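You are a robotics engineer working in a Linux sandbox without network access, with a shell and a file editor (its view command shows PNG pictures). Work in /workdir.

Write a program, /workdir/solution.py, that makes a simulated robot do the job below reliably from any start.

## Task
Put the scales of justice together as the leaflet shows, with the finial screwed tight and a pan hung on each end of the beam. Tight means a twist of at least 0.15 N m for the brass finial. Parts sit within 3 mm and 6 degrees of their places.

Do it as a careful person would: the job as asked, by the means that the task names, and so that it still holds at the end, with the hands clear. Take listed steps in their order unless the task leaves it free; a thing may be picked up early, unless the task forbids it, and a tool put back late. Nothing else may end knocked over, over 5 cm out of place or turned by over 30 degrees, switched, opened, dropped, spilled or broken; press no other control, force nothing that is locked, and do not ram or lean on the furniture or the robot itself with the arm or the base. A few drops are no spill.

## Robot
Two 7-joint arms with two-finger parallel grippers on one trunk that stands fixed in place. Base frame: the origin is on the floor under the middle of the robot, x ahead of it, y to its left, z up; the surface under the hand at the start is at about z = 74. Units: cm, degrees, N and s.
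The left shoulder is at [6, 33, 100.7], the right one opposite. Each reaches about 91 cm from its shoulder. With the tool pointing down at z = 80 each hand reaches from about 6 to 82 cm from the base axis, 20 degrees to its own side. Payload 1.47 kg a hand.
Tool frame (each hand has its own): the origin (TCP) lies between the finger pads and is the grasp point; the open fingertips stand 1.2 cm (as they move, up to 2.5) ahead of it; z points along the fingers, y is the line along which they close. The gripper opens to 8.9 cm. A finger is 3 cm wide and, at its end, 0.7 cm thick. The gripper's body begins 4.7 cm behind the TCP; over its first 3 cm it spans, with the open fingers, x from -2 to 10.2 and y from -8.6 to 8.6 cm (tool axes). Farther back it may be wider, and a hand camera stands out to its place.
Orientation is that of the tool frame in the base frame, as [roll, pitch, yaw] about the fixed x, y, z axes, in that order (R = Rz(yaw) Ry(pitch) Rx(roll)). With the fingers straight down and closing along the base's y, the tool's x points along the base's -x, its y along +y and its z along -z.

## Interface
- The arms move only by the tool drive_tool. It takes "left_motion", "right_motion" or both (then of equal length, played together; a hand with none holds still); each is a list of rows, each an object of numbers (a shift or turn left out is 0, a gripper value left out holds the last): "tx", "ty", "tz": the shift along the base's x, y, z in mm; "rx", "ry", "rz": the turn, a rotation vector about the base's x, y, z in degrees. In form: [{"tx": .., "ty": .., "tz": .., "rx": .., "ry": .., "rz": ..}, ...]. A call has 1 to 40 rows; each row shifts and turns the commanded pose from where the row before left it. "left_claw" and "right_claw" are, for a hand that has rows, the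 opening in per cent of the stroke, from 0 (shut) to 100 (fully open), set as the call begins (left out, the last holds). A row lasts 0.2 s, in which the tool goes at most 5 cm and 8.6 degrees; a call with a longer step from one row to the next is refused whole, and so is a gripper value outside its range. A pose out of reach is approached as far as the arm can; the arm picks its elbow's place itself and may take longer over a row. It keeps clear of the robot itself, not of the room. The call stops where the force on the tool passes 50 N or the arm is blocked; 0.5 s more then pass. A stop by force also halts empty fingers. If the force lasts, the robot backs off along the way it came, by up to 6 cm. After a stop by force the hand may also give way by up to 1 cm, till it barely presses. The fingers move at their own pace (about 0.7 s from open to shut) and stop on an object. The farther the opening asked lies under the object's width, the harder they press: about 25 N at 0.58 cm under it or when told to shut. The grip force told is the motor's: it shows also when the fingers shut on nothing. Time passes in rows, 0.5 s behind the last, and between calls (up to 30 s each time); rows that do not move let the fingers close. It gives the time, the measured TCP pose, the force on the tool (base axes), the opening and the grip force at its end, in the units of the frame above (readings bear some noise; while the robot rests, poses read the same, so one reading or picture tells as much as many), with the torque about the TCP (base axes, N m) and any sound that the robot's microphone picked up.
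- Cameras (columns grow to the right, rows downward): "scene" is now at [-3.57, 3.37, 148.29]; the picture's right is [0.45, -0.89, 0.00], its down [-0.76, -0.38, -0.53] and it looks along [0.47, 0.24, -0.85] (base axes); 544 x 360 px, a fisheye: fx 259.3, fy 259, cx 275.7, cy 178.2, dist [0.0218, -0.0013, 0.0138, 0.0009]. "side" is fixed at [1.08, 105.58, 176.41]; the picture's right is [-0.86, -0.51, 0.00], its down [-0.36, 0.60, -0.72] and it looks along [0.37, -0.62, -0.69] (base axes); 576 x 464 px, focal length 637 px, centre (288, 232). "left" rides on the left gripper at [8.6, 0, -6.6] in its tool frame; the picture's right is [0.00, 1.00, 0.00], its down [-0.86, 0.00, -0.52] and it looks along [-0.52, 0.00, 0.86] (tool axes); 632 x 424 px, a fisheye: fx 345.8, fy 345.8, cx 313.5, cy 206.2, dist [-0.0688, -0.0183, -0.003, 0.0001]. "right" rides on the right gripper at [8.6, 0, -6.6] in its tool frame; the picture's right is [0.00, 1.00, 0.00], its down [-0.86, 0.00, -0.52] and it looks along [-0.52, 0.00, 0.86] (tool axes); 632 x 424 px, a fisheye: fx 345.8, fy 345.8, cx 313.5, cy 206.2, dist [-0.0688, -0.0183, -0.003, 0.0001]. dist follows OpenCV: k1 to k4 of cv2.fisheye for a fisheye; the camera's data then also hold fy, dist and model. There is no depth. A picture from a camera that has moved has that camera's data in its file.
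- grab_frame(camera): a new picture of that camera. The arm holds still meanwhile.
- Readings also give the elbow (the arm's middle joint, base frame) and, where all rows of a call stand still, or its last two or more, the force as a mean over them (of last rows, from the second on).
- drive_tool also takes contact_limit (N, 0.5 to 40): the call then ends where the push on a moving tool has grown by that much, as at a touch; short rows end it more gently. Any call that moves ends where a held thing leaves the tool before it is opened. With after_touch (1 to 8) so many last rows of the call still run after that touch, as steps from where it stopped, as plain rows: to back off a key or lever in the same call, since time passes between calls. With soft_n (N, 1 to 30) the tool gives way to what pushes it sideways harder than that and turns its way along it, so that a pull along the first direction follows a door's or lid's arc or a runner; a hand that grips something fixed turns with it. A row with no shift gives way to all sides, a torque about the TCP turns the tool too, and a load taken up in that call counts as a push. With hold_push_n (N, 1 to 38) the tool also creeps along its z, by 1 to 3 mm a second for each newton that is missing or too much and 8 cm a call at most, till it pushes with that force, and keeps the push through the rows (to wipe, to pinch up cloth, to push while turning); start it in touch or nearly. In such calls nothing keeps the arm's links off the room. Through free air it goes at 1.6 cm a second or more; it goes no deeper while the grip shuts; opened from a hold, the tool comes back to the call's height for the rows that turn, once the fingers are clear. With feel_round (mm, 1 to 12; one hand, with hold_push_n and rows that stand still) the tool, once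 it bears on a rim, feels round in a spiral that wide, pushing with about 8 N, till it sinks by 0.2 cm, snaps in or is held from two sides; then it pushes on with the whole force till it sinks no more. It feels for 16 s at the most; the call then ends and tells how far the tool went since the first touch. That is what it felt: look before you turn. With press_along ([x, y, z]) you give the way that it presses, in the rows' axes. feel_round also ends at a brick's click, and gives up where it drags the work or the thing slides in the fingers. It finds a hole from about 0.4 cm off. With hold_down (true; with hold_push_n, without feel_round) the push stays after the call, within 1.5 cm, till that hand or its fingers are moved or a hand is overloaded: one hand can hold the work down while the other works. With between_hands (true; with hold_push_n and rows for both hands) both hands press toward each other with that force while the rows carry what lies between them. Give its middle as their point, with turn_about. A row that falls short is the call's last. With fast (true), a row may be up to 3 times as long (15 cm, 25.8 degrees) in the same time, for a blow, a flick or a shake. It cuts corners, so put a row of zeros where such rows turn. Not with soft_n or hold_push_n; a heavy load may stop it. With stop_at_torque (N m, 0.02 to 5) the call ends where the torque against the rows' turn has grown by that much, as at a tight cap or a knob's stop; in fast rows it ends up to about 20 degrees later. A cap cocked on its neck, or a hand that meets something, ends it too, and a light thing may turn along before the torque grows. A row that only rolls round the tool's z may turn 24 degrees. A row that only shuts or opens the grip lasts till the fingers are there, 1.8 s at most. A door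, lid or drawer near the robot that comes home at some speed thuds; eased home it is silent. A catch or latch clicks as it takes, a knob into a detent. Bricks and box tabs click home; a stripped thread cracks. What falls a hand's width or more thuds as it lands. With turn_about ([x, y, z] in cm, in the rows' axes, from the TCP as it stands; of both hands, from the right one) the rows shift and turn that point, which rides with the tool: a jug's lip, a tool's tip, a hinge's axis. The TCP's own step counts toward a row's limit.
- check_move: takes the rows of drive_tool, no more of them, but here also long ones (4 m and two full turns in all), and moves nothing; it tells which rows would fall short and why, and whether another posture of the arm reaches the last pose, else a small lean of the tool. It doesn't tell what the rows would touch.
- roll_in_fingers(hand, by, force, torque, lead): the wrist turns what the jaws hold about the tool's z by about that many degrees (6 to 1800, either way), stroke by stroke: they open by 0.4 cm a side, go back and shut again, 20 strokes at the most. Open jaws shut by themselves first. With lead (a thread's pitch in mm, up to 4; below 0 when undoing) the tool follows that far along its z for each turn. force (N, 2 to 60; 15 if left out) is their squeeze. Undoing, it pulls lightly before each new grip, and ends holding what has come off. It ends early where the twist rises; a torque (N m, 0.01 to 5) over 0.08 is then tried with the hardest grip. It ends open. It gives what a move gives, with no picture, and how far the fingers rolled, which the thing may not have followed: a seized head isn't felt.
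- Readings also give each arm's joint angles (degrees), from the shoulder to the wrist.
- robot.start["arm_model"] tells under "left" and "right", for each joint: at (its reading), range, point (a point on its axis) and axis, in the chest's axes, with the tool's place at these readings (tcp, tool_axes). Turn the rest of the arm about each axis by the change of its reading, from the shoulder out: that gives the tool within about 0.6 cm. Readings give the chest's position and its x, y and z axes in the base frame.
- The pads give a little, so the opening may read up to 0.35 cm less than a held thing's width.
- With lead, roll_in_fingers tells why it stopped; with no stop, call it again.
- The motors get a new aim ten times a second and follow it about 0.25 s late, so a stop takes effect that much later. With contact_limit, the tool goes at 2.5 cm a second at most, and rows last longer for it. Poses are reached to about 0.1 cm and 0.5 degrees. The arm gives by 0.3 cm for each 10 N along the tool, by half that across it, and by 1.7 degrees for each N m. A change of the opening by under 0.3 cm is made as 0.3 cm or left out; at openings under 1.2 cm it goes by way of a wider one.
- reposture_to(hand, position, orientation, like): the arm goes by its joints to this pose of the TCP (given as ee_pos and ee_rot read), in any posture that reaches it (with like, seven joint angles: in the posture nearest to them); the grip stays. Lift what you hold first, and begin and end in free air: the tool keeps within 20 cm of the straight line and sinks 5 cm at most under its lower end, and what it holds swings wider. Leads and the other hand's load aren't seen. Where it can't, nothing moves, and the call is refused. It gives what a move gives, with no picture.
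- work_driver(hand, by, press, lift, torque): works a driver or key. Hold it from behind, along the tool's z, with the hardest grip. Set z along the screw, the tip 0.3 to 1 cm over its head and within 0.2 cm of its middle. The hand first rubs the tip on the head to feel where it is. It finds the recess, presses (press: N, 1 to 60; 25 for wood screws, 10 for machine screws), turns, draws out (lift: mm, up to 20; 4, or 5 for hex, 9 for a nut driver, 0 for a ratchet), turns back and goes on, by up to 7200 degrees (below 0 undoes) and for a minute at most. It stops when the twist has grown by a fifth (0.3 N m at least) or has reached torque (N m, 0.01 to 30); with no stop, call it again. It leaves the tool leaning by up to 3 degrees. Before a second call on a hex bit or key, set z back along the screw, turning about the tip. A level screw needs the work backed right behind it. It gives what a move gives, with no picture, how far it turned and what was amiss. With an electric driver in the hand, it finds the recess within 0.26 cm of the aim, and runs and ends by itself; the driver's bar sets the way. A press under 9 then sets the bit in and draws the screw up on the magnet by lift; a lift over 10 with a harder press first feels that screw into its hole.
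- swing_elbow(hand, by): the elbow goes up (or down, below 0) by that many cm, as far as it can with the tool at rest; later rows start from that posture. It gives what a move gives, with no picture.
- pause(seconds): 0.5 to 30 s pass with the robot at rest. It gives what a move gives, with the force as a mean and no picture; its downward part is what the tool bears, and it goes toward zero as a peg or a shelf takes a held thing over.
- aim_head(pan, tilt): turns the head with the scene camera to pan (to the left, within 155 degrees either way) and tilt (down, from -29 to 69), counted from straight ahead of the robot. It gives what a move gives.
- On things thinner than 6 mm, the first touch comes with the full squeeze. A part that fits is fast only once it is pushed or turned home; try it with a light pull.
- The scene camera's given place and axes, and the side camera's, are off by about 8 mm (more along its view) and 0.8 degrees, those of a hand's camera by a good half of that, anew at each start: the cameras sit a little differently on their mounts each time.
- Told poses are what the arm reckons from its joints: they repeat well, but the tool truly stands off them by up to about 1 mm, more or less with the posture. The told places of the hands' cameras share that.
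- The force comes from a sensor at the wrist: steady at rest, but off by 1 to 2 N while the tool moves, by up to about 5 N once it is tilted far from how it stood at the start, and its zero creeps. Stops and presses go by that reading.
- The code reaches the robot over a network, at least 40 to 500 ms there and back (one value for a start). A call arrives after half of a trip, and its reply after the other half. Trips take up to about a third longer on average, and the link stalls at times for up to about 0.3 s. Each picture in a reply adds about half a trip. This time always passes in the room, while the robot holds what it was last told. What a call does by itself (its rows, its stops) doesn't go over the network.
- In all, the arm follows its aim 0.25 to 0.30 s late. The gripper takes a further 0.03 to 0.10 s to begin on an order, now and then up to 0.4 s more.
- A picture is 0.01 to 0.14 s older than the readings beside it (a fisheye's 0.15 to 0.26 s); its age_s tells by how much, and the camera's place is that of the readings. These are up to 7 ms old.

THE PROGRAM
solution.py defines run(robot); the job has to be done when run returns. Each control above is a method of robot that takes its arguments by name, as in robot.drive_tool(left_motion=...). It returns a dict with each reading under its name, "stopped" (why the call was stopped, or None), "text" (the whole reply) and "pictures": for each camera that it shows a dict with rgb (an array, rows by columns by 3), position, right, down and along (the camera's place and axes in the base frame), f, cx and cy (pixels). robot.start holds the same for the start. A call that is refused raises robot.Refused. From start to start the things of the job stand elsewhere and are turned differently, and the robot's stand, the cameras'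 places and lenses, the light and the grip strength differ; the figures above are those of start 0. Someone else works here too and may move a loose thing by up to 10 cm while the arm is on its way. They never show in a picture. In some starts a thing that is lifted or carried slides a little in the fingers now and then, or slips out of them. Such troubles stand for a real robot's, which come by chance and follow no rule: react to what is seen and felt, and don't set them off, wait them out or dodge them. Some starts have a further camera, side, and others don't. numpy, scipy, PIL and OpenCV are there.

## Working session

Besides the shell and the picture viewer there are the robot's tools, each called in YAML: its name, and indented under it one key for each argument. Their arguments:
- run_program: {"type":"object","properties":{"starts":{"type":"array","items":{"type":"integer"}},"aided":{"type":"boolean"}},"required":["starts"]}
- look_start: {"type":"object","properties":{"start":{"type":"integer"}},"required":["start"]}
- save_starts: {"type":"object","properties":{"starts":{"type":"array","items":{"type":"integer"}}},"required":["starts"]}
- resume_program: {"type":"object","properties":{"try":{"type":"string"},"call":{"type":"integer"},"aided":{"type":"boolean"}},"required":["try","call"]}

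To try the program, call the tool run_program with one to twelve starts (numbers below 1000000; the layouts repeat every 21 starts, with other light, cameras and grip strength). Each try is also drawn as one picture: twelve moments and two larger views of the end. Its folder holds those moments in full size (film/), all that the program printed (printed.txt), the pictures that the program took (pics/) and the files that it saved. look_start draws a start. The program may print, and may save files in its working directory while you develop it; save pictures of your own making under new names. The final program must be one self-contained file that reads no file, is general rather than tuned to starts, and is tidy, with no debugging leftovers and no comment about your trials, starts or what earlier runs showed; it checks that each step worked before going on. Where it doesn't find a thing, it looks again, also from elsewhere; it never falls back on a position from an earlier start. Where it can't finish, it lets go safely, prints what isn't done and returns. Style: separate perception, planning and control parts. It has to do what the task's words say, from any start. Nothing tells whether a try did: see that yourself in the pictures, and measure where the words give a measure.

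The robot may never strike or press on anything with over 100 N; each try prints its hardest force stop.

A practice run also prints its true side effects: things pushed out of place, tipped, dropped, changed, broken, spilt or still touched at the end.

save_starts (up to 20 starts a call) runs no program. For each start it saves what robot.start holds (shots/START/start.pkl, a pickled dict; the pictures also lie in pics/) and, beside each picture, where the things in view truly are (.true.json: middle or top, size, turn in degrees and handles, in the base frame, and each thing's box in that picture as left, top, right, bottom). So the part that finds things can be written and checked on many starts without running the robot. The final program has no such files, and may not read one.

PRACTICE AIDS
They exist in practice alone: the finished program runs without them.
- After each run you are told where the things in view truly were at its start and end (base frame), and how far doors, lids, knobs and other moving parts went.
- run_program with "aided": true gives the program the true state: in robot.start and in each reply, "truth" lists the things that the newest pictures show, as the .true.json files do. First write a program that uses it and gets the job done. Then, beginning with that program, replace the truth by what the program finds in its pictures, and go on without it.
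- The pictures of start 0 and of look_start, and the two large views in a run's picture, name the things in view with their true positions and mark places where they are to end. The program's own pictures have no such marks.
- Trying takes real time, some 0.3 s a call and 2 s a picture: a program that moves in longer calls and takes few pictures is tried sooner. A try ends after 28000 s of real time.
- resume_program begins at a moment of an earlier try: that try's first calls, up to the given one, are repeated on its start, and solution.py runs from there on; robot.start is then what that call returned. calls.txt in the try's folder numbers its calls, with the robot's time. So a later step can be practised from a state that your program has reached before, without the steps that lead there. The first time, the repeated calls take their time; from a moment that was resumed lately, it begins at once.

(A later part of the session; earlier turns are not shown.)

View /workdir/runs/047_start33/film.png

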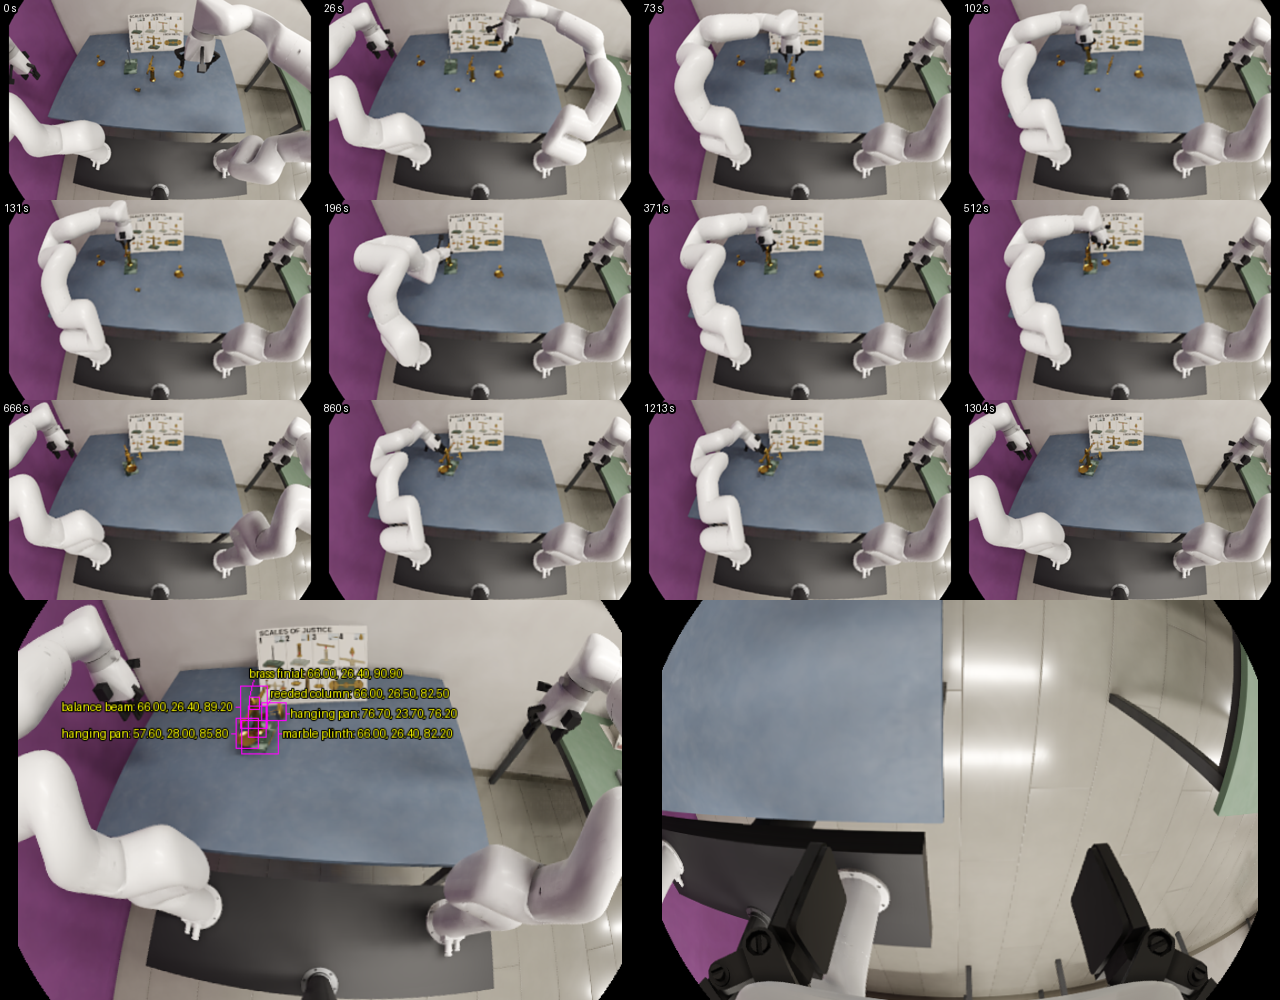

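```bash
cd /workdir && grep -n -v "^   #" runs/047_start33/out.txt | sed -n 1,400p | cut -c1-190 | grep -v "route (" | sed -n 130,300p
```

```text
266:  _fitted (1.7s) pan False [77.09 19.68 77.48] yaw -160.1 lean 106.6 fit 0.78 rise -0.00
267:  survey (9.0s) plinth [67.36 26.14 73.98] yaw 7.9 lean 0.0; pan [77.09 19.68 77.48] yaw -160.1 lean 106.6; leaflet [86.    8.5  73.98] yaw 9.0 lean 0.0 cal [-0.13 -0.09 -0.7  -0.   -0. 
268:  choose (0.1s) None
269:  drag (11.4s) None
270:  workable (0.5s) [64.36 26.14 73.98] yaw 7.9 lean 0.0 True
271:  drag (1.3s) plinth cost 6.0 left w2.45 tool [67.36 26.14 91.67] tilt 0 -> table [64.36 26.14 73.98] yaw 7.9 lean 0.0
278:  view 41 call 187
279:  _fitted (0.1s) plinth False [67.29 26.14 73.98] yaw 7.7 lean 0.0 fit 0.75 rise 0.00
287:  view 42 call 196
288:  _fitted (0.7s) plinth False [65.98 26.31 73.98] yaw 8.0 lean 0.0 fit 0.34 rise -0.00
292:  view 43 call 200
295:  view 44 call 203
298:  view 45 call 206
304:  view 46 call 211
307:  view 47 call 214
310:  view 48 call 217
311:  _fitted (0.6s) plinth False [66.08 26.3  73.98] yaw 26.3 lean 0.0 fit 0.72 rise 0.00
312:  _fitted (0.9s) pan False [77.14 19.7  77.48] yaw -161.6 lean 106.6 fit 0.87 rise -0.00
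313:  survey (10.1s) plinth [66.08 26.3  73.98] yaw 26.3 lean 0.0; pan [77.14 19.7  77.48] yaw -161.6 lean 106.6; leaflet [86.    8.5  73.98] yaw 9.0 lean 0.0 cal [-0.13 -0.09 -0.7  -0.   -0
314:  workable (0.4s) [66.08 26.3  73.98] yaw 26.3 lean 0.0 True
321:  view 49 call 223
322:  _fitted (0.1s) plinth False [66.02 26.33 73.98] yaw 25.9 lean 0.0 fit 0.71 rise 0.05
323:  deviation (0.1s) beam [ 0.02  0.01 -0.01] yaw -0.0 lean 0.3 fit 0.77
324:  _fitted (0.1s) plinth False [66.02 26.33 73.98] yaw 25.9 lean 0.0 fit 0.71 rise 0.05
332:  view 50 call 232
333:  _fitted (0.3s) plinth False [66.06 26.33 73.98] yaw 25.9 lean 0.0 fit 0.76 rise 0.02
334:  deviation (0.1s) beam [0.02 0.01 0.01] yaw 0.0 lean 0.4 fit 0.88
335:  _fitted (0.2s) plinth False [66.05 26.33 73.98] yaw 25.8 lean 0.0 fit 0.76 rise 0.01
336:  deviation (0.1s) finial [-0.01  0.01 -0.04] yaw 0.0 lean 0.2 fit 0.72
337:the finial is home and bears a twist of over 0.15 N m
338:  choose (0.1s) None
339:  drag (21.4s) None
340:  workable (1.1s) [66.05 26.33 73.98] yaw 0.8 lean 0.0 True
341:  drag (3.6s) plinth cost 6.0 left w2.45 tool [66.05 26.33 91.67] tilt 0 -> table [66.05 26.33 73.98] yaw 0.8 lean 0.0
344:  view 51 call 235
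345:  _fitted (0.3s) plinth False [66.05 26.33 73.98] yaw 25.7 lean 0.0 fit 0.74 rise 0.00
353:  view 52 call 244
354:  _fitted (0.5s) plinth False [65.93 26.43 73.98] yaw -1.1 lean 0.0 fit 0.43 rise -0.00
357:  view 53 call 247
358:  _fitted (0.3s) plinth False [65.97 26.4  73.98] yaw -1.6 lean 0.0 fit 0.42 rise 0.06
359:  deviation (0.1s) beam False fit 0.31
367:  view 54 call 256
368:  _fitted (0.3s) plinth False [65.98 26.42 73.98] yaw -2.3 lean 0.0 fit 0.41 rise 0.07
369:  deviation (0.2s) beam False fit 0.24
370:  deviation (0.1s) finial [-0.01 -0.01  0.05] yaw 0.0 lean 0.1 fit 0.74
371:the finial is home and bears a twist of over 0.15 N m
372:  choose (9.9s) pan cost 14.7 left w2.20 tool [76.11 28.57 77.07] tilt 33 -> table [62.    0.   73.98] yaw 90.0 lean 0.0
375:  view 55 call 259
376:  _fitted (0.1s) pan False [77.13 19.39 77.48] yaw -161.0 lean 106.6 fit 0.87 rise -0.00
379:the left hand stayed 0.6 cm and 0 degrees short (stopped in row 17 (left hand): the force on the tool changed by as much as was asked; the commanded pose now lies on the row's line, as f
380:  choose (15.4s) pan cost 16.7 left w2.20 tool [76.06 28.25 77.07] tilt 33 -> table [ 54.   -24.    73.98] yaw 0.0 lean 0.0
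384:  view 56 call 265
385:  _fitted (0.1s) pan False [77.13 19.38 77.48] yaw -160.6 lean 106.6 fit 0.85 rise -0.00
388:the left hand stayed 0.6 cm and 0 degrees short (stopped in row 17 (left hand): the force on the tool changed by as much as was asked; the commanded pose now lies on the row's line, as f
389:  choose (18.8s) pan cost 19.2 left w2.20 tool [76.07 28.24 77.07] tilt 33 -> table [ 54.   -24.    73.98] yaw 0.0 lean 0.0
393:  view 57 call 271
394:  _fitted (0.1s) pan False [77.14 19.36 77.48] yaw -160.6 lean 106.6 fit 0.85 rise -0.00
397:the left hand stayed 0.6 cm and 0 degrees short (stopped in row 17 (left hand): the force on the tool changed by as much as was asked; the commanded pose now lies on the row's line, as f
398:  choose (17.0s) pan cost 21.6 left w2.20 tool [76.08 28.22 77.07] tilt 33 -> table [ 54.   -24.    73.98] yaw 0.0 lean 0.0
402:  view 58 call 277
403:  _fitted (0.1s) pan False [77.14 19.38 77.48] yaw -160.5 lean 106.6 fit 0.86 rise -0.00
406:the left hand stayed 0.5 cm and 0 degrees short (stopped in row 17 (left hand): the force on the tool changed by as much as was asked; the commanded pose now lies on the row's line, as f
407:  choose (15.2s) pan cost 24.2 left w2.20 tool [76.07 28.24 77.07] tilt 33 -> table [ 54.   -24.    73.98] yaw 0.0 lean 0.0
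411:  view 59 call 283
412:  _fitted (0.1s) pan False [77.13 19.39 77.48] yaw -160.6 lean 106.6 fit 0.87 rise -0.00
415:the left hand stayed 0.6 cm and 0 degrees short (stopped in row 17 (left hand): the force on the tool changed by as much as was asked; the commanded pose now lies on the row's line, as f
416:  choose (13.7s) pan cost 26.7 left w2.20 tool [76.07 28.25 77.07] tilt 33 -> table [ 54.   -24.    73.98] yaw 0.0 lean 0.0
420:  view 60 call 289
421:  _fitted (0.1s) pan False [77.15 19.39 77.48] yaw -160.6 lean 106.6 fit 0.86 rise -0.00
424:the left hand stayed 0.6 cm and 0 degrees short (stopped in row 17 (left hand): the force on the tool changed by as much as was asked; the commanded pose now lies on the row's line, as f
425:  choose (13.5s) pan cost 29.1 left w2.20 tool [76.08 28.25 77.07] tilt 33 -> table [ 54.   -24.    73.98] yaw 0.0 lean 0.0
429:  view 61 call 295
430:  _fitted (0.1s) pan False [77.13 19.41 77.48] yaw -160.6 lean 106.6 fit 0.84 rise -0.00
433:the left hand stayed 0.6 cm and 0 degrees short (stopped in row 17 (left hand): the force on the tool changed by as much as was asked; the commanded pose now lies on the row's line, as f
434:  choose (13.7s) pan cost 31.7 left w2.20 tool [76.06 28.27 77.07] tilt 33 -> table [ 54.   -24.    73.98] yaw 0.0 lean 0.0
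438:  view 62 call 301
439:  _fitted (0.1s) pan False [77.14 19.39 77.48] yaw -160.6 lean 106.6 fit 0.88 rise -0.00
442:the left hand stayed 0.6 cm and 0 degrees short (stopped in row 17 (left hand): the force on the tool changed by as much as was asked; the commanded pose now lies on the row's line, as f
443:  choose (16.1s) pan cost 34.1 left w2.20 tool [76.08 28.25 77.07] tilt 33 -> table [ 54.   -24.    73.98] yaw 0.0 lean 0.0
447:  view 63 call 307
448:  _fitted (0.1s) pan False [77.14 19.41 77.48] yaw -160.6 lean 106.6 fit 0.87 rise -0.00
451:the left hand stayed 0.6 cm and 0 degrees short (stopped in row 17 (left hand): the force on the tool changed by as much as was asked; the commanded pose now lies on the row's line, as f
452:  choose (17.5s) pan cost 36.6 left w2.20 tool [76.08 28.27 77.07] tilt 33 -> table [ 54.   -24.    73.98] yaw 0.0 lean 0.0
456:  view 64 call 313
457:  _fitted (0.1s) pan False [77.16 19.39 77.48] yaw -160.5 lean 106.6 fit 0.86 rise -0.00
460:the left hand stayed 0.6 cm and 0 degrees short (stopped in row 16 (left hand): the force on the tool changed by as much as was asked; the commanded pose now lies on the row's line, as f
461:  choose (13.9s) pan cost 39.1 left w2.20 tool [76.08 28.25 77.07] tilt 33 -> table [ 54.   -24.    73.98] yaw 0.0 lean 0.0
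465:  view 65 call 319
466:  _fitted (0.1s) pan False [77.15 19.41 77.48] yaw -160.6 lean 106.6 fit 0.87 rise -0.00
469:the left hand stayed 0.5 cm and 0 degrees short (stopped in row 16 (left hand): the force on the tool changed by as much as was asked; the commanded pose now lies on the row's line, as f
470:  choose (14.1s) pan cost 41.6 left w2.20 tool [76.09 28.28 77.07] tilt 33 -> table [ 54.   -24.    73.98] yaw 0.0 lean 0.0
474:  view 66 call 325
475:  _fitted (0.1s) pan False [77.13 19.38 77.48] yaw -160.6 lean 106.6 fit 0.84 rise -0.00
478:the left hand stayed 0.6 cm and 0 degrees short (stopped in row 17 (left hand): the force on the tool changed by as much as was asked; the commanded pose now lies on the row's line, as f
479:  choose (15.4s) pan cost 44.2 left w2.20 tool [76.06 28.25 77.07] tilt 33 -> table [ 54.   -24.    73.98] yaw 0.0 lean 0.0
483:  view 67 call 331
484:  _fitted (0.1s) pan False [77.13 19.41 77.48] yaw -160.6 lean 106.6 fit 0.85 rise -0.00
487:the left hand stayed 0.6 cm and 0 degrees short (stopped in row 17 (left hand): the force on the tool changed by as much as was asked; the commanded pose now lies on the row's line, as f
488:  choose (14.6s) pan cost 46.6 left w2.20 tool [76.07 28.27 77.07] tilt 33 -> table [ 54.   -24.    73.98] yaw 0.0 lean 0.0
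492:  view 68 call 337
493:  _fitted (0.1s) pan False [77.15 19.38 77.48] yaw -160.5 lean 106.6 fit 0.85 rise -0.00
496:the left hand stayed 0.6 cm and 0 degrees short (stopped in row 17 (left hand): the force on the tool changed by as much as was asked; the commanded pose now lies on the row's line, as f
497:  choose (14.5s) pan cost 49.1 left w2.20 tool [76.07 28.24 77.07] tilt 33 -> table [ 54.   -24.    73.98] yaw 0.0 lean 0.0
501:  view 69 call 343
502:  _fitted (0.1s) pan False [77.13 19.38 77.48] yaw -160.6 lean 106.6 fit 0.83 rise -0.00
505:the left hand stayed 0.6 cm and 0 degrees short (stopped in row 17 (left hand): the force on the tool changed by as much as was asked; the commanded pose now lies on the row's line, as f
506:  choose (15.1s) pan cost 51.7 left w2.20 tool [76.07 28.24 77.07] tilt 33 -> table [ 54.   -24.    73.98] yaw 0.0 lean 0.0
510:  view 70 call 349
511:  _fitted (0.1s) pan False [77.14 19.39 77.48] yaw -160.6 lean 106.6 fit 0.84 rise -0.00
514:the left hand stayed 0.6 cm and 0 degrees short (stopped in row 17 (left hand): the force on the tool changed by as much as was asked; the commanded pose now lies on the row's line, as f
515:  choose (13.6s) pan cost 54.1 left w2.20 tool [76.07 28.25 77.07] tilt 33 -> table [ 54.   -24.    73.98] yaw 0.0 lean 0.0
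519:  view 71 call 355
520:  _fitted (0.1s) pan False [77.14 19.43 77.48] yaw -160.6 lean 106.6 fit 0.86 rise -0.00
523:the left hand stayed 0.6 cm and 0 degrees short (stopped in row 17 (left hand): the force on the tool changed by as much as was asked; the commanded pose now lies on the row's line, as f
524:  choose (13.7s) pan cost 56.6 left w2.20 tool [76.07 28.29 77.07] tilt 33 -> table [ 54.   -24.    73.98] yaw 0.0 lean 0.0
528:  view 72 call 361
529:  _fitted (0.1s) pan False [77.15 19.39 77.48] yaw -160.5 lean 106.6 fit 0.88 rise -0.00
532:the left hand stayed 0.5 cm and 0 degrees short (stopped in row 16 (left hand): the force on the tool changed by as much as was asked; the commanded pose now lies on the row's line, as f
533:  choose (14.4s) pan cost 59.1 left w2.20 tool [76.08 28.26 77.07] tilt 33 -> table [ 54.   -24.    73.98] yaw 0.0 lean 0.0
537:  view 73 call 367
538:  _fitted (0.1s) pan False [77.14 19.38 77.48] yaw -160.6 lean 106.6 fit 0.87 rise -0.00
541:the left hand stayed 0.6 cm and 0 degrees short (stopped in row 16 (left hand): the force on the tool changed by as much as was asked; the commanded pose now lies on the row's line, as f
542:  choose (13.6s) pan cost 61.6 left w2.20 tool [76.08 28.25 77.07] tilt 33 -> table [ 54.   -24.    73.98] yaw 0.0 lean 0.0
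546:  view 74 call 373
547:  _fitted (0.1s) pan False [77.15 19.38 77.48] yaw -160.5 lean 106.6 fit 0.84 rise -0.00
550:the left hand stayed 0.6 cm and 0 degrees short (stopped in row 17 (left hand): the force on the tool changed by as much as was asked; the commanded pose now lies on the row's line, as f
551:  choose (14.2s) pan cost 64.1 left w2.20 tool [76.08 28.25 77.07] tilt 33 -> table [ 54.   -24.    73.98] yaw 0.0 lean 0.0
555:  view 75 call 379
556:  _fitted (0.2s) pan False [77.14 19.43 77.48] yaw -160.6 lean 106.6 fit 0.86 rise -0.00
559:the left hand stayed 0.6 cm and 0 degrees short (stopped in row 17 (left hand): the force on the tool changed by as much as was asked; the commanded pose now lies on the row's line, as f
564:Not done: pan, inspection
```

```bash
cd /workdir && cat dev.py && cat src/h_control.py && cat drops.py && tail -30 runs/047_start33/printed.txt | cut -c1-200
```

```text
import pickle,glob,json,time,sys
for f in sorted(glob.glob('/workdir/src/*.py')): exec(compile(open(f).read(),f,'exec'))
sys.path.insert(0,'/workdir')
from mont import *
np.set_printoptions(precision=3,suppress=True,linewidth=170)
def overlay(view,pieces,box=True,size=620,screens=(),camera=None):
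    cam=view.pose if camera is None else camera; pts=[];found=[]
    hands=[view.fingers]
    for i,p in enumerate(pieces):
        t=Trace(view,cam,p,[(s,T) for j,(s,_,T) in enumerate(pieces) if j!=i]+list(screens)+(hands if p[1]!='dark' else []),2)
        if len(t.pixels)==0: continue
        o,w=t.offsets(np.zeros(2),1.7); pts.append(t.pixels); found.append((t.pixels+t.normals*o[:,None])[w>0])
    if not pts: return view.rgb
    pts=np.vstack(pts); found=np.vstack(found)
    lo=np.maximum(pts.min(0)-10,0).astype(int); hi=np.minimum(pts.max(0)+10,view.size).astype(int)
    if not box: lo=np.zeros(2,int); hi=view.size
    k=min(8,size/max(hi-lo)); im=zoom(view.rgb,k,(*lo,*hi))
    for P,c in ((found,(0,255,0)),(pts,(255,0,0))):
        for a in P: cv2.circle(im,tuple(((a-lo+.5)*k-.5).round().astype(int).tolist()),1,c,-1)
    return im
NAMES={'marble plinth':'plinth','reeded column':'column','balance beam':'beam','hanging pan':'pan','brass finial':'finial'}
def report(sc,truth):
    for t in truth:
        if t['name'] not in NAMES: print('  ',t); continue
        k=NAMES[t['name']]; c=[p for p in sc.parts if p.kind==k]
        if not c: print('  MISSING',k); continue
        p=min(c,key=lambda p:np.linalg.norm(p.middle-t['centre']))
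        yaw=heading(p.pose) if k!='finial' else np.degrees(np.arctan2(p.pose[1,2],p.pose[0,2]))
        print('  ',k,(p.middle-t['centre']).round(2),round((yaw-t['yaw']+90)%180-90,1) if k!='column' else '',round(getattr(p,'fit',0),2),end=';')
    print()
def load(run,n):
    d=pickle.load(open(f'/workdir/runs/{run}/view{n:03d}.pkl','rb')); s=d['state']; sc=Scene()
    sc.calibration.mean,sc.calibration.information,sc.calibrated=s['cal'][0].copy(),s['cal'][1].copy(),s['cal'][2]
    sc.parts=[Thing(*p) for p in s['parts']]; sc.mounted+=s['mounted']; sc.fallen=s['fallen']
    if sc.plinth: sc.plinth.mounted=sc.mounted
    sc.held=s['held'] and Thing(*s['held']); sc.leaflet=None if s['leaflet'] is None else Thing('leaflet',s['leaflet'])
    if sc.held: sc.held.pose=d['tool']@inv(s['grasp'][0])
    return sc,loadview(run,n,sc),d
def loadview(run,n,sc):
    d=pickle.load(open(f'/workdir/runs/{run}/view{n:03d}.pkl','rb'))
    p=dict(d['picture']); p['rgb']=cv2.imdecode(p['rgb'],1)
    return View(d['hand'],p,sc.calibration,d['tool'],d['opening'])
def planner(n=0): return Planner(pickle.load(open(f'/workdir/shots/{n}/start.pkl','rb')))
def space(sc,*wo): return Space([t for t in sc.parts+[sc.leaflet] if t and t not in wo],sc.calibration.table)
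def rawview(run,name,sc,like,opening):
    """a view from an unaided run's picture; like = a dev pkl of the same start and hand"""
    p=json.load(open(f'/workdir/runs/{run}/pics/{name}.json')); p['rgb']=cv2.imread(f'/workdir/runs/{run}/pics/{name}.png')[:,:,::-1].copy()
    hand=name.split('_')[1]; v0=View(hand,like['picture']|dict(rgb=p['rgb']),sc.calibration,like['tool'],opening)
    v=View(hand,p,sc.calibration,np.eye(4),opening); tool=v.told@inv(v0.told)@like['tool']
    return View(hand,p,sc.calibration,tool,opening)
# ---------------------------------------------------------------------------
# Control: moving the hands and reading them
# ---------------------------------------------------------------------------

BRISK = 3.5              # cm in a row
GENTLE = 1.5
ROW_TURN = 7.5           # degrees
MOST_ROWS = 40


def rows_along(path, step):
    """Rows that follow a path with a gentle start and end, none longer than step."""
    effort = [max(distance / step, angle / ROW_TURN, 1e-6) for distance, angle in map(apart, path, path[1:])]
    marks = np.r_[0, np.cumsum(effort)]
    if marks[-1] < 1:
        pace = np.ones(1)
    else:
        count = int(marks[-1]) + 3
        pace = np.minimum(np.minimum(np.arange(count), np.arange(count)[::-1]) + 1, 3)
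    places = np.interp(np.cumsum(pace) / pace.sum() * marks[-1], marks, np.arange(len(path)))
    index = np.minimum(places.astype(int), len(path) - 2)
    stops = [path[0]] + [between(path[i], path[i + 1], share) for i, share in zip(index, places - index)]
    return [dict(zip(("tx", "ty", "tz", "rx", "ry", "rz"), np.r_[10 * (b - a)[:3, 3], rotation_vector(a, b)].tolist()))
            for a, b in zip(stops, stops[1:])]


class Hands:
    """The robot's two hands, with their latest readings."""

    def __init__(self, robot):
        self.robot, self.readings = robot, robot.start
        self.aims = {}           # the commanded poses, where known; the hands stick a little off them

    def call(self, control, **arguments):
        try:
            reply = getattr(self.robot, control)(**arguments)
        except self.robot.Refused as refusal:
            raise Trouble(f"{control} was refused: {refusal}") from refusal
        if "left_ee_pos" in reply:
            self.readings = reply
        return reply

    def tool(self, hand):
        R = Rotation.from_euler("xyz", self.readings[hand + "_ee_rot"], degrees=True).as_matrix()
        return pose(R, self.readings[hand + "_ee_pos"])

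    def joints(self, hand):
        return np.array(self.readings[hand + "_joint angles"])

    def opening(self, hand):
        return float(np.clip(self.readings[hand + "_grip_width"], 0, FULL_OPENING))

    def drive(self, hand, rows, **options):
        """Play rows; gives the reason if they were stopped."""
        for first in range(0, len(rows), MOST_ROWS):
            stopped = self.call("drive_tool", **{hand + "_motion": rows[first:first + MOST_ROWS]}, **options)["stopped"]
            if stopped:
                return stopped
        return None

    def follow(self, hand, path, step=BRISK, **options):
        aim = self.aims.pop(hand, self.tool(hand))
        stopped = self.drive(hand, rows_along(np.vstack([[aim], path]), step), **options)
        distance, angle = apart(path[-1], self.tool(hand))
        if not stopped and distance < 0.3 and angle < 2:
            self.aims[hand] = between(path[-1], self.tool(hand), 0.25)
        return stopped

    def straight(self, hand, goal, step=2.0, **options):
        return self.follow(hand, goal[None], step, **options)

    def reposture(self, hand, goal, joints):
        self.aims.pop(hand, None)
        self.call("reposture_to", hand=hand, position=goal[:3, 3].tolist(), like=joints.tolist(),
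                  orientation=Rotation.from_matrix(goal[:3, :3]).as_euler("xyz", degrees=True).tolist())

    def raise_elbow(self, hand):
        self.aims.pop(hand, None)
        self.call("swing_elbow", hand=hand, by=20)

    def open(self, hand, opening):
        self.drive(hand, [{}], **{hand + "_claw": float(min(100, 100 * opening / FULL_OPENING))})

    def feel(self, hand, width):
        """Press down lightly and feel round in a spiral, width mm wide, till the held part sinks."""
        self.aims.pop(hand, None)
        self.drive(hand, [{}], hold_push_n=4, feel_round=width, press_along=[0, 0, -1])

    def screw(self, hand, degrees, torque, lead):
        """Roll what lies between the fingers, clockwise if degrees is positive; tells whether the twist rose."""
        self.aims.pop(hand, None)
        reply = self.call("roll_in_fingers", hand=hand, by=degrees, force=15, torque=torque, lead=lead)
        return "twist" in (reply["stopped"] or "")

    def bears_twist(self, hand, torque):
        """Grip and turn clockwise by a few degrees; tells whether this torque was met."""
        self.aims.pop(hand, None)
        self.open(hand, 0)
        return "torque" in (self.drive(hand, [{"rz": -0.3}] * 20, stop_at_torque=torque) or "")

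    def pause(self, seconds):
        self.call("pause", seconds=seconds)

    def picture(self, hand):
        self.pause(0.5)
        return self.call("grab_frame", camera=hand)["pictures"][hand]


import glob,re,numpy as np
rows=[]
for f in sorted(glob.glob('runs/*/out.txt')):
    L=open(f).read().split('\n')
    for i,l in enumerate(L):
        m=re.match(r'the (\w+) has left the fingers',l)
        if not m: continue
        k=m.group(1); j=i
        while not L[j].startswith('   #'): j-=1
        p=re.search(r'-> p\[([^\]]*)\]',L[j]); p=np.array(eval(p.group(1))); row=re.search(r'stopped in row (\d+)',L[j]); n=re.search(r"motion': (\d+)",L[j])
        where=None
        before=[np.array(list(map(float,x.split()))) for b in L[:i][::-1] if b.startswith('  survey') for x in re.findall(k+r' \[([^\]]*)\]',b)][:2] if k=='pan' else []
        for l2 in L[i+1:]:
            if l2.startswith(('  survey','  search')):
                c=[(np.array(list(map(float,x.split()))),float(le)) for x,le in re.findall(k+r' \[([^\]]*)\] yaw \S+ lean ([\d.]+)',l2)]
                c=[x for x in c if not(x[1]<1 and any(np.linalg.norm(x[0]-b)<1 for b in before))]
                if c: where=min(c,key=lambda x:np.linalg.norm(x[0]-p)); 
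            if l2.startswith(('  choose','not found','Not done')): break
        rows.append((k,p[2]-74,f[5:-8],p,row and row.group(1),n and n.group(1),where))
for k,h,f,p,r,n,w in sorted(rows,key=lambda r:r[:2]):
    print('%-7s h%5.1f %-12s at %s row %s/%s -> %s'%(k,h,f,p[:2].round(),r,n,'LOST' if w is None else '%5.1f cm %s lean %.0f'%(np.linalg.norm((w[0]-p)[:2]),w[0].round(),w[1])))
pan DROP | pan DROP | left hand stayed 0.6 cm and 0 degrees short (stopped in row 17 (left hand): force on tool changed by as much as was asked; commanded pose now lies on row's line, as far along as 
VERDICT FAIL [  9.95 106.  ]
```

```bash
cd /workdir && cat log.py && sed -n 1,238p src/b_shapes.py | grep -n -A32 "def fingertip\|CAMERA_BOX" | sed -n 1,80p; sed -n 375,383p runs/047_start33/calls.txt | cut -c1-600
```

```text
# ---- development logging ----
import sys,pickle,time,os,traceback
np.set_printoptions(precision=2,suppress=True,linewidth=200)
def _snap(job):
    sc=job.scene
    return dict(parts=[(p.kind,p.pose,p.perched) for p in sc.parts],mounted=list(sc.mounted),held=sc.held and (sc.held.kind,sc.held.pose),leaflet=sc.leaflet and sc.leaflet.pose,
      cal=(sc.calibration.mean.copy(),sc.calibration.information.copy(),sc.calibrated),fallen=set(sc.fallen),grasp=job.grasp and tuple(job.grasp),tight=job.tight,hand=job.hand)
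_call=Hands.call; _TRUTH=[]
def _logged(self,control,**a):
    self.n=getattr(self,'n',0)+1
    try: r=_call(self,control,**a)
    except Trouble as e: print('   #%d REFUSED'%self.n,e); raise
    if r.get('truth') and len([t for t in r['truth'] if t['name']!='leaflet'])==6: _TRUTH[:]=r['truth']
    if control in('pause','grab_frame'): return r
    h=a.get('hand') or ('left' if 'left_motion' in a else 'right')
    o={k:(len(v) if k.endswith('motion') else np.round(v,1).tolist() if k!='hand' else v) for k,v in a.items() if k not in('like','orientation')}
    extra=' | '.join(l for l in r['text'].split('\n') if l and not l.startswith(('left_','right_','chest','head','time_s','truth','[','{')))[:400] if (r['stopped'] or control!='drive_tool' or 'feel_round' in a) else ''
    print('   #%d t=%.0f %s %s -> p%s r%s F%s T%s w%.2f J%s %s'%(self.n,r['time_s'],control[:5],o,r[h+'_ee_pos'],r[h+'_ee_rot'],r[h+'_contact_force'],r[h+'_wrist_torque'][2],r[h+'_grip_width'],np.round(r[h+'_joint angles']).astype(int).tolist(),extra),flush=True)
    return r
Hands.call=_logged
_picture=Hands.picture
def _pic(self,hand):
    self.last_picture=_picture(self,hand); return self.last_picture
Hands.picture=_pic
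_view=Job.view
def _v(self):
    v=_view(self); self.nv=getattr(self,'nv',0)+1
    p=dict(self.hands.last_picture); p['rgb']=cv2.imencode('.png',np.ascontiguousarray(p['rgb']))[1]
    pickle.dump(dict(picture=p,hand=self.hand,tool=self.tool,opening=self.hands.opening(self.hand),state=_snap(self),truth=self.hands.readings.get('truth'),call=self.hands.n),open('view%03d.pkl'%self.nv,'wb'))
    print('  view',self.nv,'call',self.hands.n); return v
Job.view=_v
def _wrap(cls,name,fmt):
    f=getattr(cls,name)
    def g(self,*a,**k):
        t=time.time(); r=f(self,*a,**k); print('  %s (%.1fs) %s'%(name,time.time()-t,fmt(self,a,r)),flush=True); return r
    setattr(cls,name,g)
def _p(T): return '%s yaw %.1f lean %.1f'%(T[:3,3],heading(T),lean(T))
_wrap(Scene,'survey',lambda s,a,r:'; '.join(p.kind+' '+_p(p.pose) for p in s.parts+[s.leaflet] if p)+' cal %s'%s.calibration.mean)
_wrap(Scene,'search',lambda s,a,r:'; '.join(p.kind+' '+_p(p.pose)+' perched %s fit %.2f'%(p.perched,p.fit) for p in s.parts))
_wrap(Scene,'_fitted',lambda s,a,r:'%s %s %s fit %.2f rise %.2f'%(a[0].kind,a[0].perched,_p(a[0].pose),a[0].fit,a[0].rise))
_wrap(Scene,'locate_held',lambda s,a,r:'%s in tool %s fit %.2f'%(_p(s.held.pose),(inv(a[0].tool)@s.held.pose)[:3,3],s.held.fit))
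_wrap(Scene,'deviation',lambda s,a,r:'%s %s fit %.2f'%(s.mounted[a[0]][0],r is not None and _p(r),_FIT[0]))
_mv=lambda s,a,r: r and '%s cost %.1f %s w%.2f tool %s tilt %.0f -> %s %s'%(a[0].kind,r.cost,r.hand,r.grasp.width,r.tool[:3,3],180-lean(r.tool),'seat' if r.site.rest is None else 'table',_p(r.site.pose))
_wrap(Planner,'choose',_mv); _wrap(Planner,'drag',_mv)
_wrap(Planner,'route',lambda s,a,r:'to %s: %s'%(a[3][:3,3],r is not None and len(r)))
_wrap(Planner,'workable',lambda s,a,r:'%s %s'%(_p(a[0].pose),r))
_wrap(Handler,'lower',lambda s,a,r:'%s over %.2f'%(s.scene.held.kind,r))
_FIT=[0]; _adjust=adjust
def adjust(bodies,*a,**k):
    _adjust(bodies,*a,**k); _FIT[0]=bodies[0].fit
_print=print
_attempt=Job.attempt
def _att(self,action,*a):
    def act(*a):
        try: action(*a)
        except (ValueError,cv2.error): print('BUG',traceback.format_exc()); raise
    return _attempt(self,act,*a)
Job.attempt=_att
def run(robot):
    real=sys.stdout; sys.stdout=open('out.txt','w')
    try: Job(robot).work()
    except Exception: print(traceback.format_exc())
    sys.stdout.close(); sys.stdout=real
    print(' | '.join(l.strip().replace('the ','').replace(' has left fingers',' DROP') for l in open('out.txt') if not l.startswith('  ') and ' sits ' not in l and 'is home' not in l)[:1500])
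    if _TRUTH:
        pl=[t for t in _TRUTH if 'plinth' in t['name']][0]; P=inv(shift(*pl['centre'][:2],74)@turn(Z,pl['yaw'])); worst=[0,0]
        for t in _TRUTH:
            k=t['name'].split()[-1]
            if k not in('column','beam','finial','pan'): continue
            c=apply(P,t['centre']); g=(8.5*np.sign(c[0])*(k=='pan'),0,dict(column=8.5,beam=15.2,finial=16.9,pan=11.8)[k])
            worst=np.maximum(worst,[np.linalg.norm(c-g),max(t['tilt'],abs((t['yaw']-pl['yaw']+90)%180-90)*(k in('pan','beam')))])
        print('VERDICT','OK' if worst[0]<.3 and worst[1]<6 else 'FAIL',worst)
211:CAMERA_BOX = ((3.0, 10.5), (-2.3, 2.3), (-11.5, -5.2))
212-
213-
214:def fingertip(opening):
215-    """How far the fingertips stand ahead of the TCP; they swing on links."""
216-    return -2.97 + np.sqrt(5.47 ** 2 - (opening - 1.9) ** 2 / 4)
217-
218-
219-def hand_boxes(opening):
220-    """The hand in its tool frame as x, y and z spans; the first four boxes are the fingers' ends."""
221-    tip, gap = fingertip(opening), opening / 2
222-    wide = (-FINGER_HALF_WIDTH, FINGER_HALF_WIDTH)
223-    fingers = [(wide, (gap, gap + 0.65), (tip - 3.9, tip)),
224-               ((-0.85, 0.85), (gap + 0.6, gap + 1.35), (tip - 3.9, tip - 0.6)),
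225-               (wide, (gap, gap + 2.2), (-4.7, tip - 3.8)),
226-               ((-0.8, 0.8), (gap + 2, 5.6 + 0.36 * opening), (-8.0, tip - 4.8))]
227-    body = [((-3.0, 3.3), (-5.3, 5.3), (-8.0, -4.7)),
228-            ((-3.8, 3.8), (-5.3, 5.3), (-16.0, -8.0)),
229-            ((-5.9, -3.0), (-1.9, 1.9), (-12.2, -7.7)),
230-            ((-4.5, 4.5), (-4.5, 4.5), (-26.0, -16.0))]
231-    return np.sort([(x, side * np.array(y), z) for x, y, z in fingers for side in (1, -1)] + body)
232-
233-
234-def hand_shape(opening, margin):
235-    return Shape([Prism([(x0, y0), (x1, y0), (x1, y1), (x0, y1)], z0, z1)
236-                  for (x0, x1), (y0, y1), (z0, z1) in hand_boxes(opening) + (-margin, margin)])
237-
238-
375 1270.2 s drive_tool
376 1287.1 s drive_tool
377 1288.1 s drive_tool
378 1289.2 s pause
379 1289.4 s grab_frame
380 1291.0 s drive_tool
381 1295.2 s drive_tool
382 1298.0 s drive_tool
383 1303.0 s drive_tool
```

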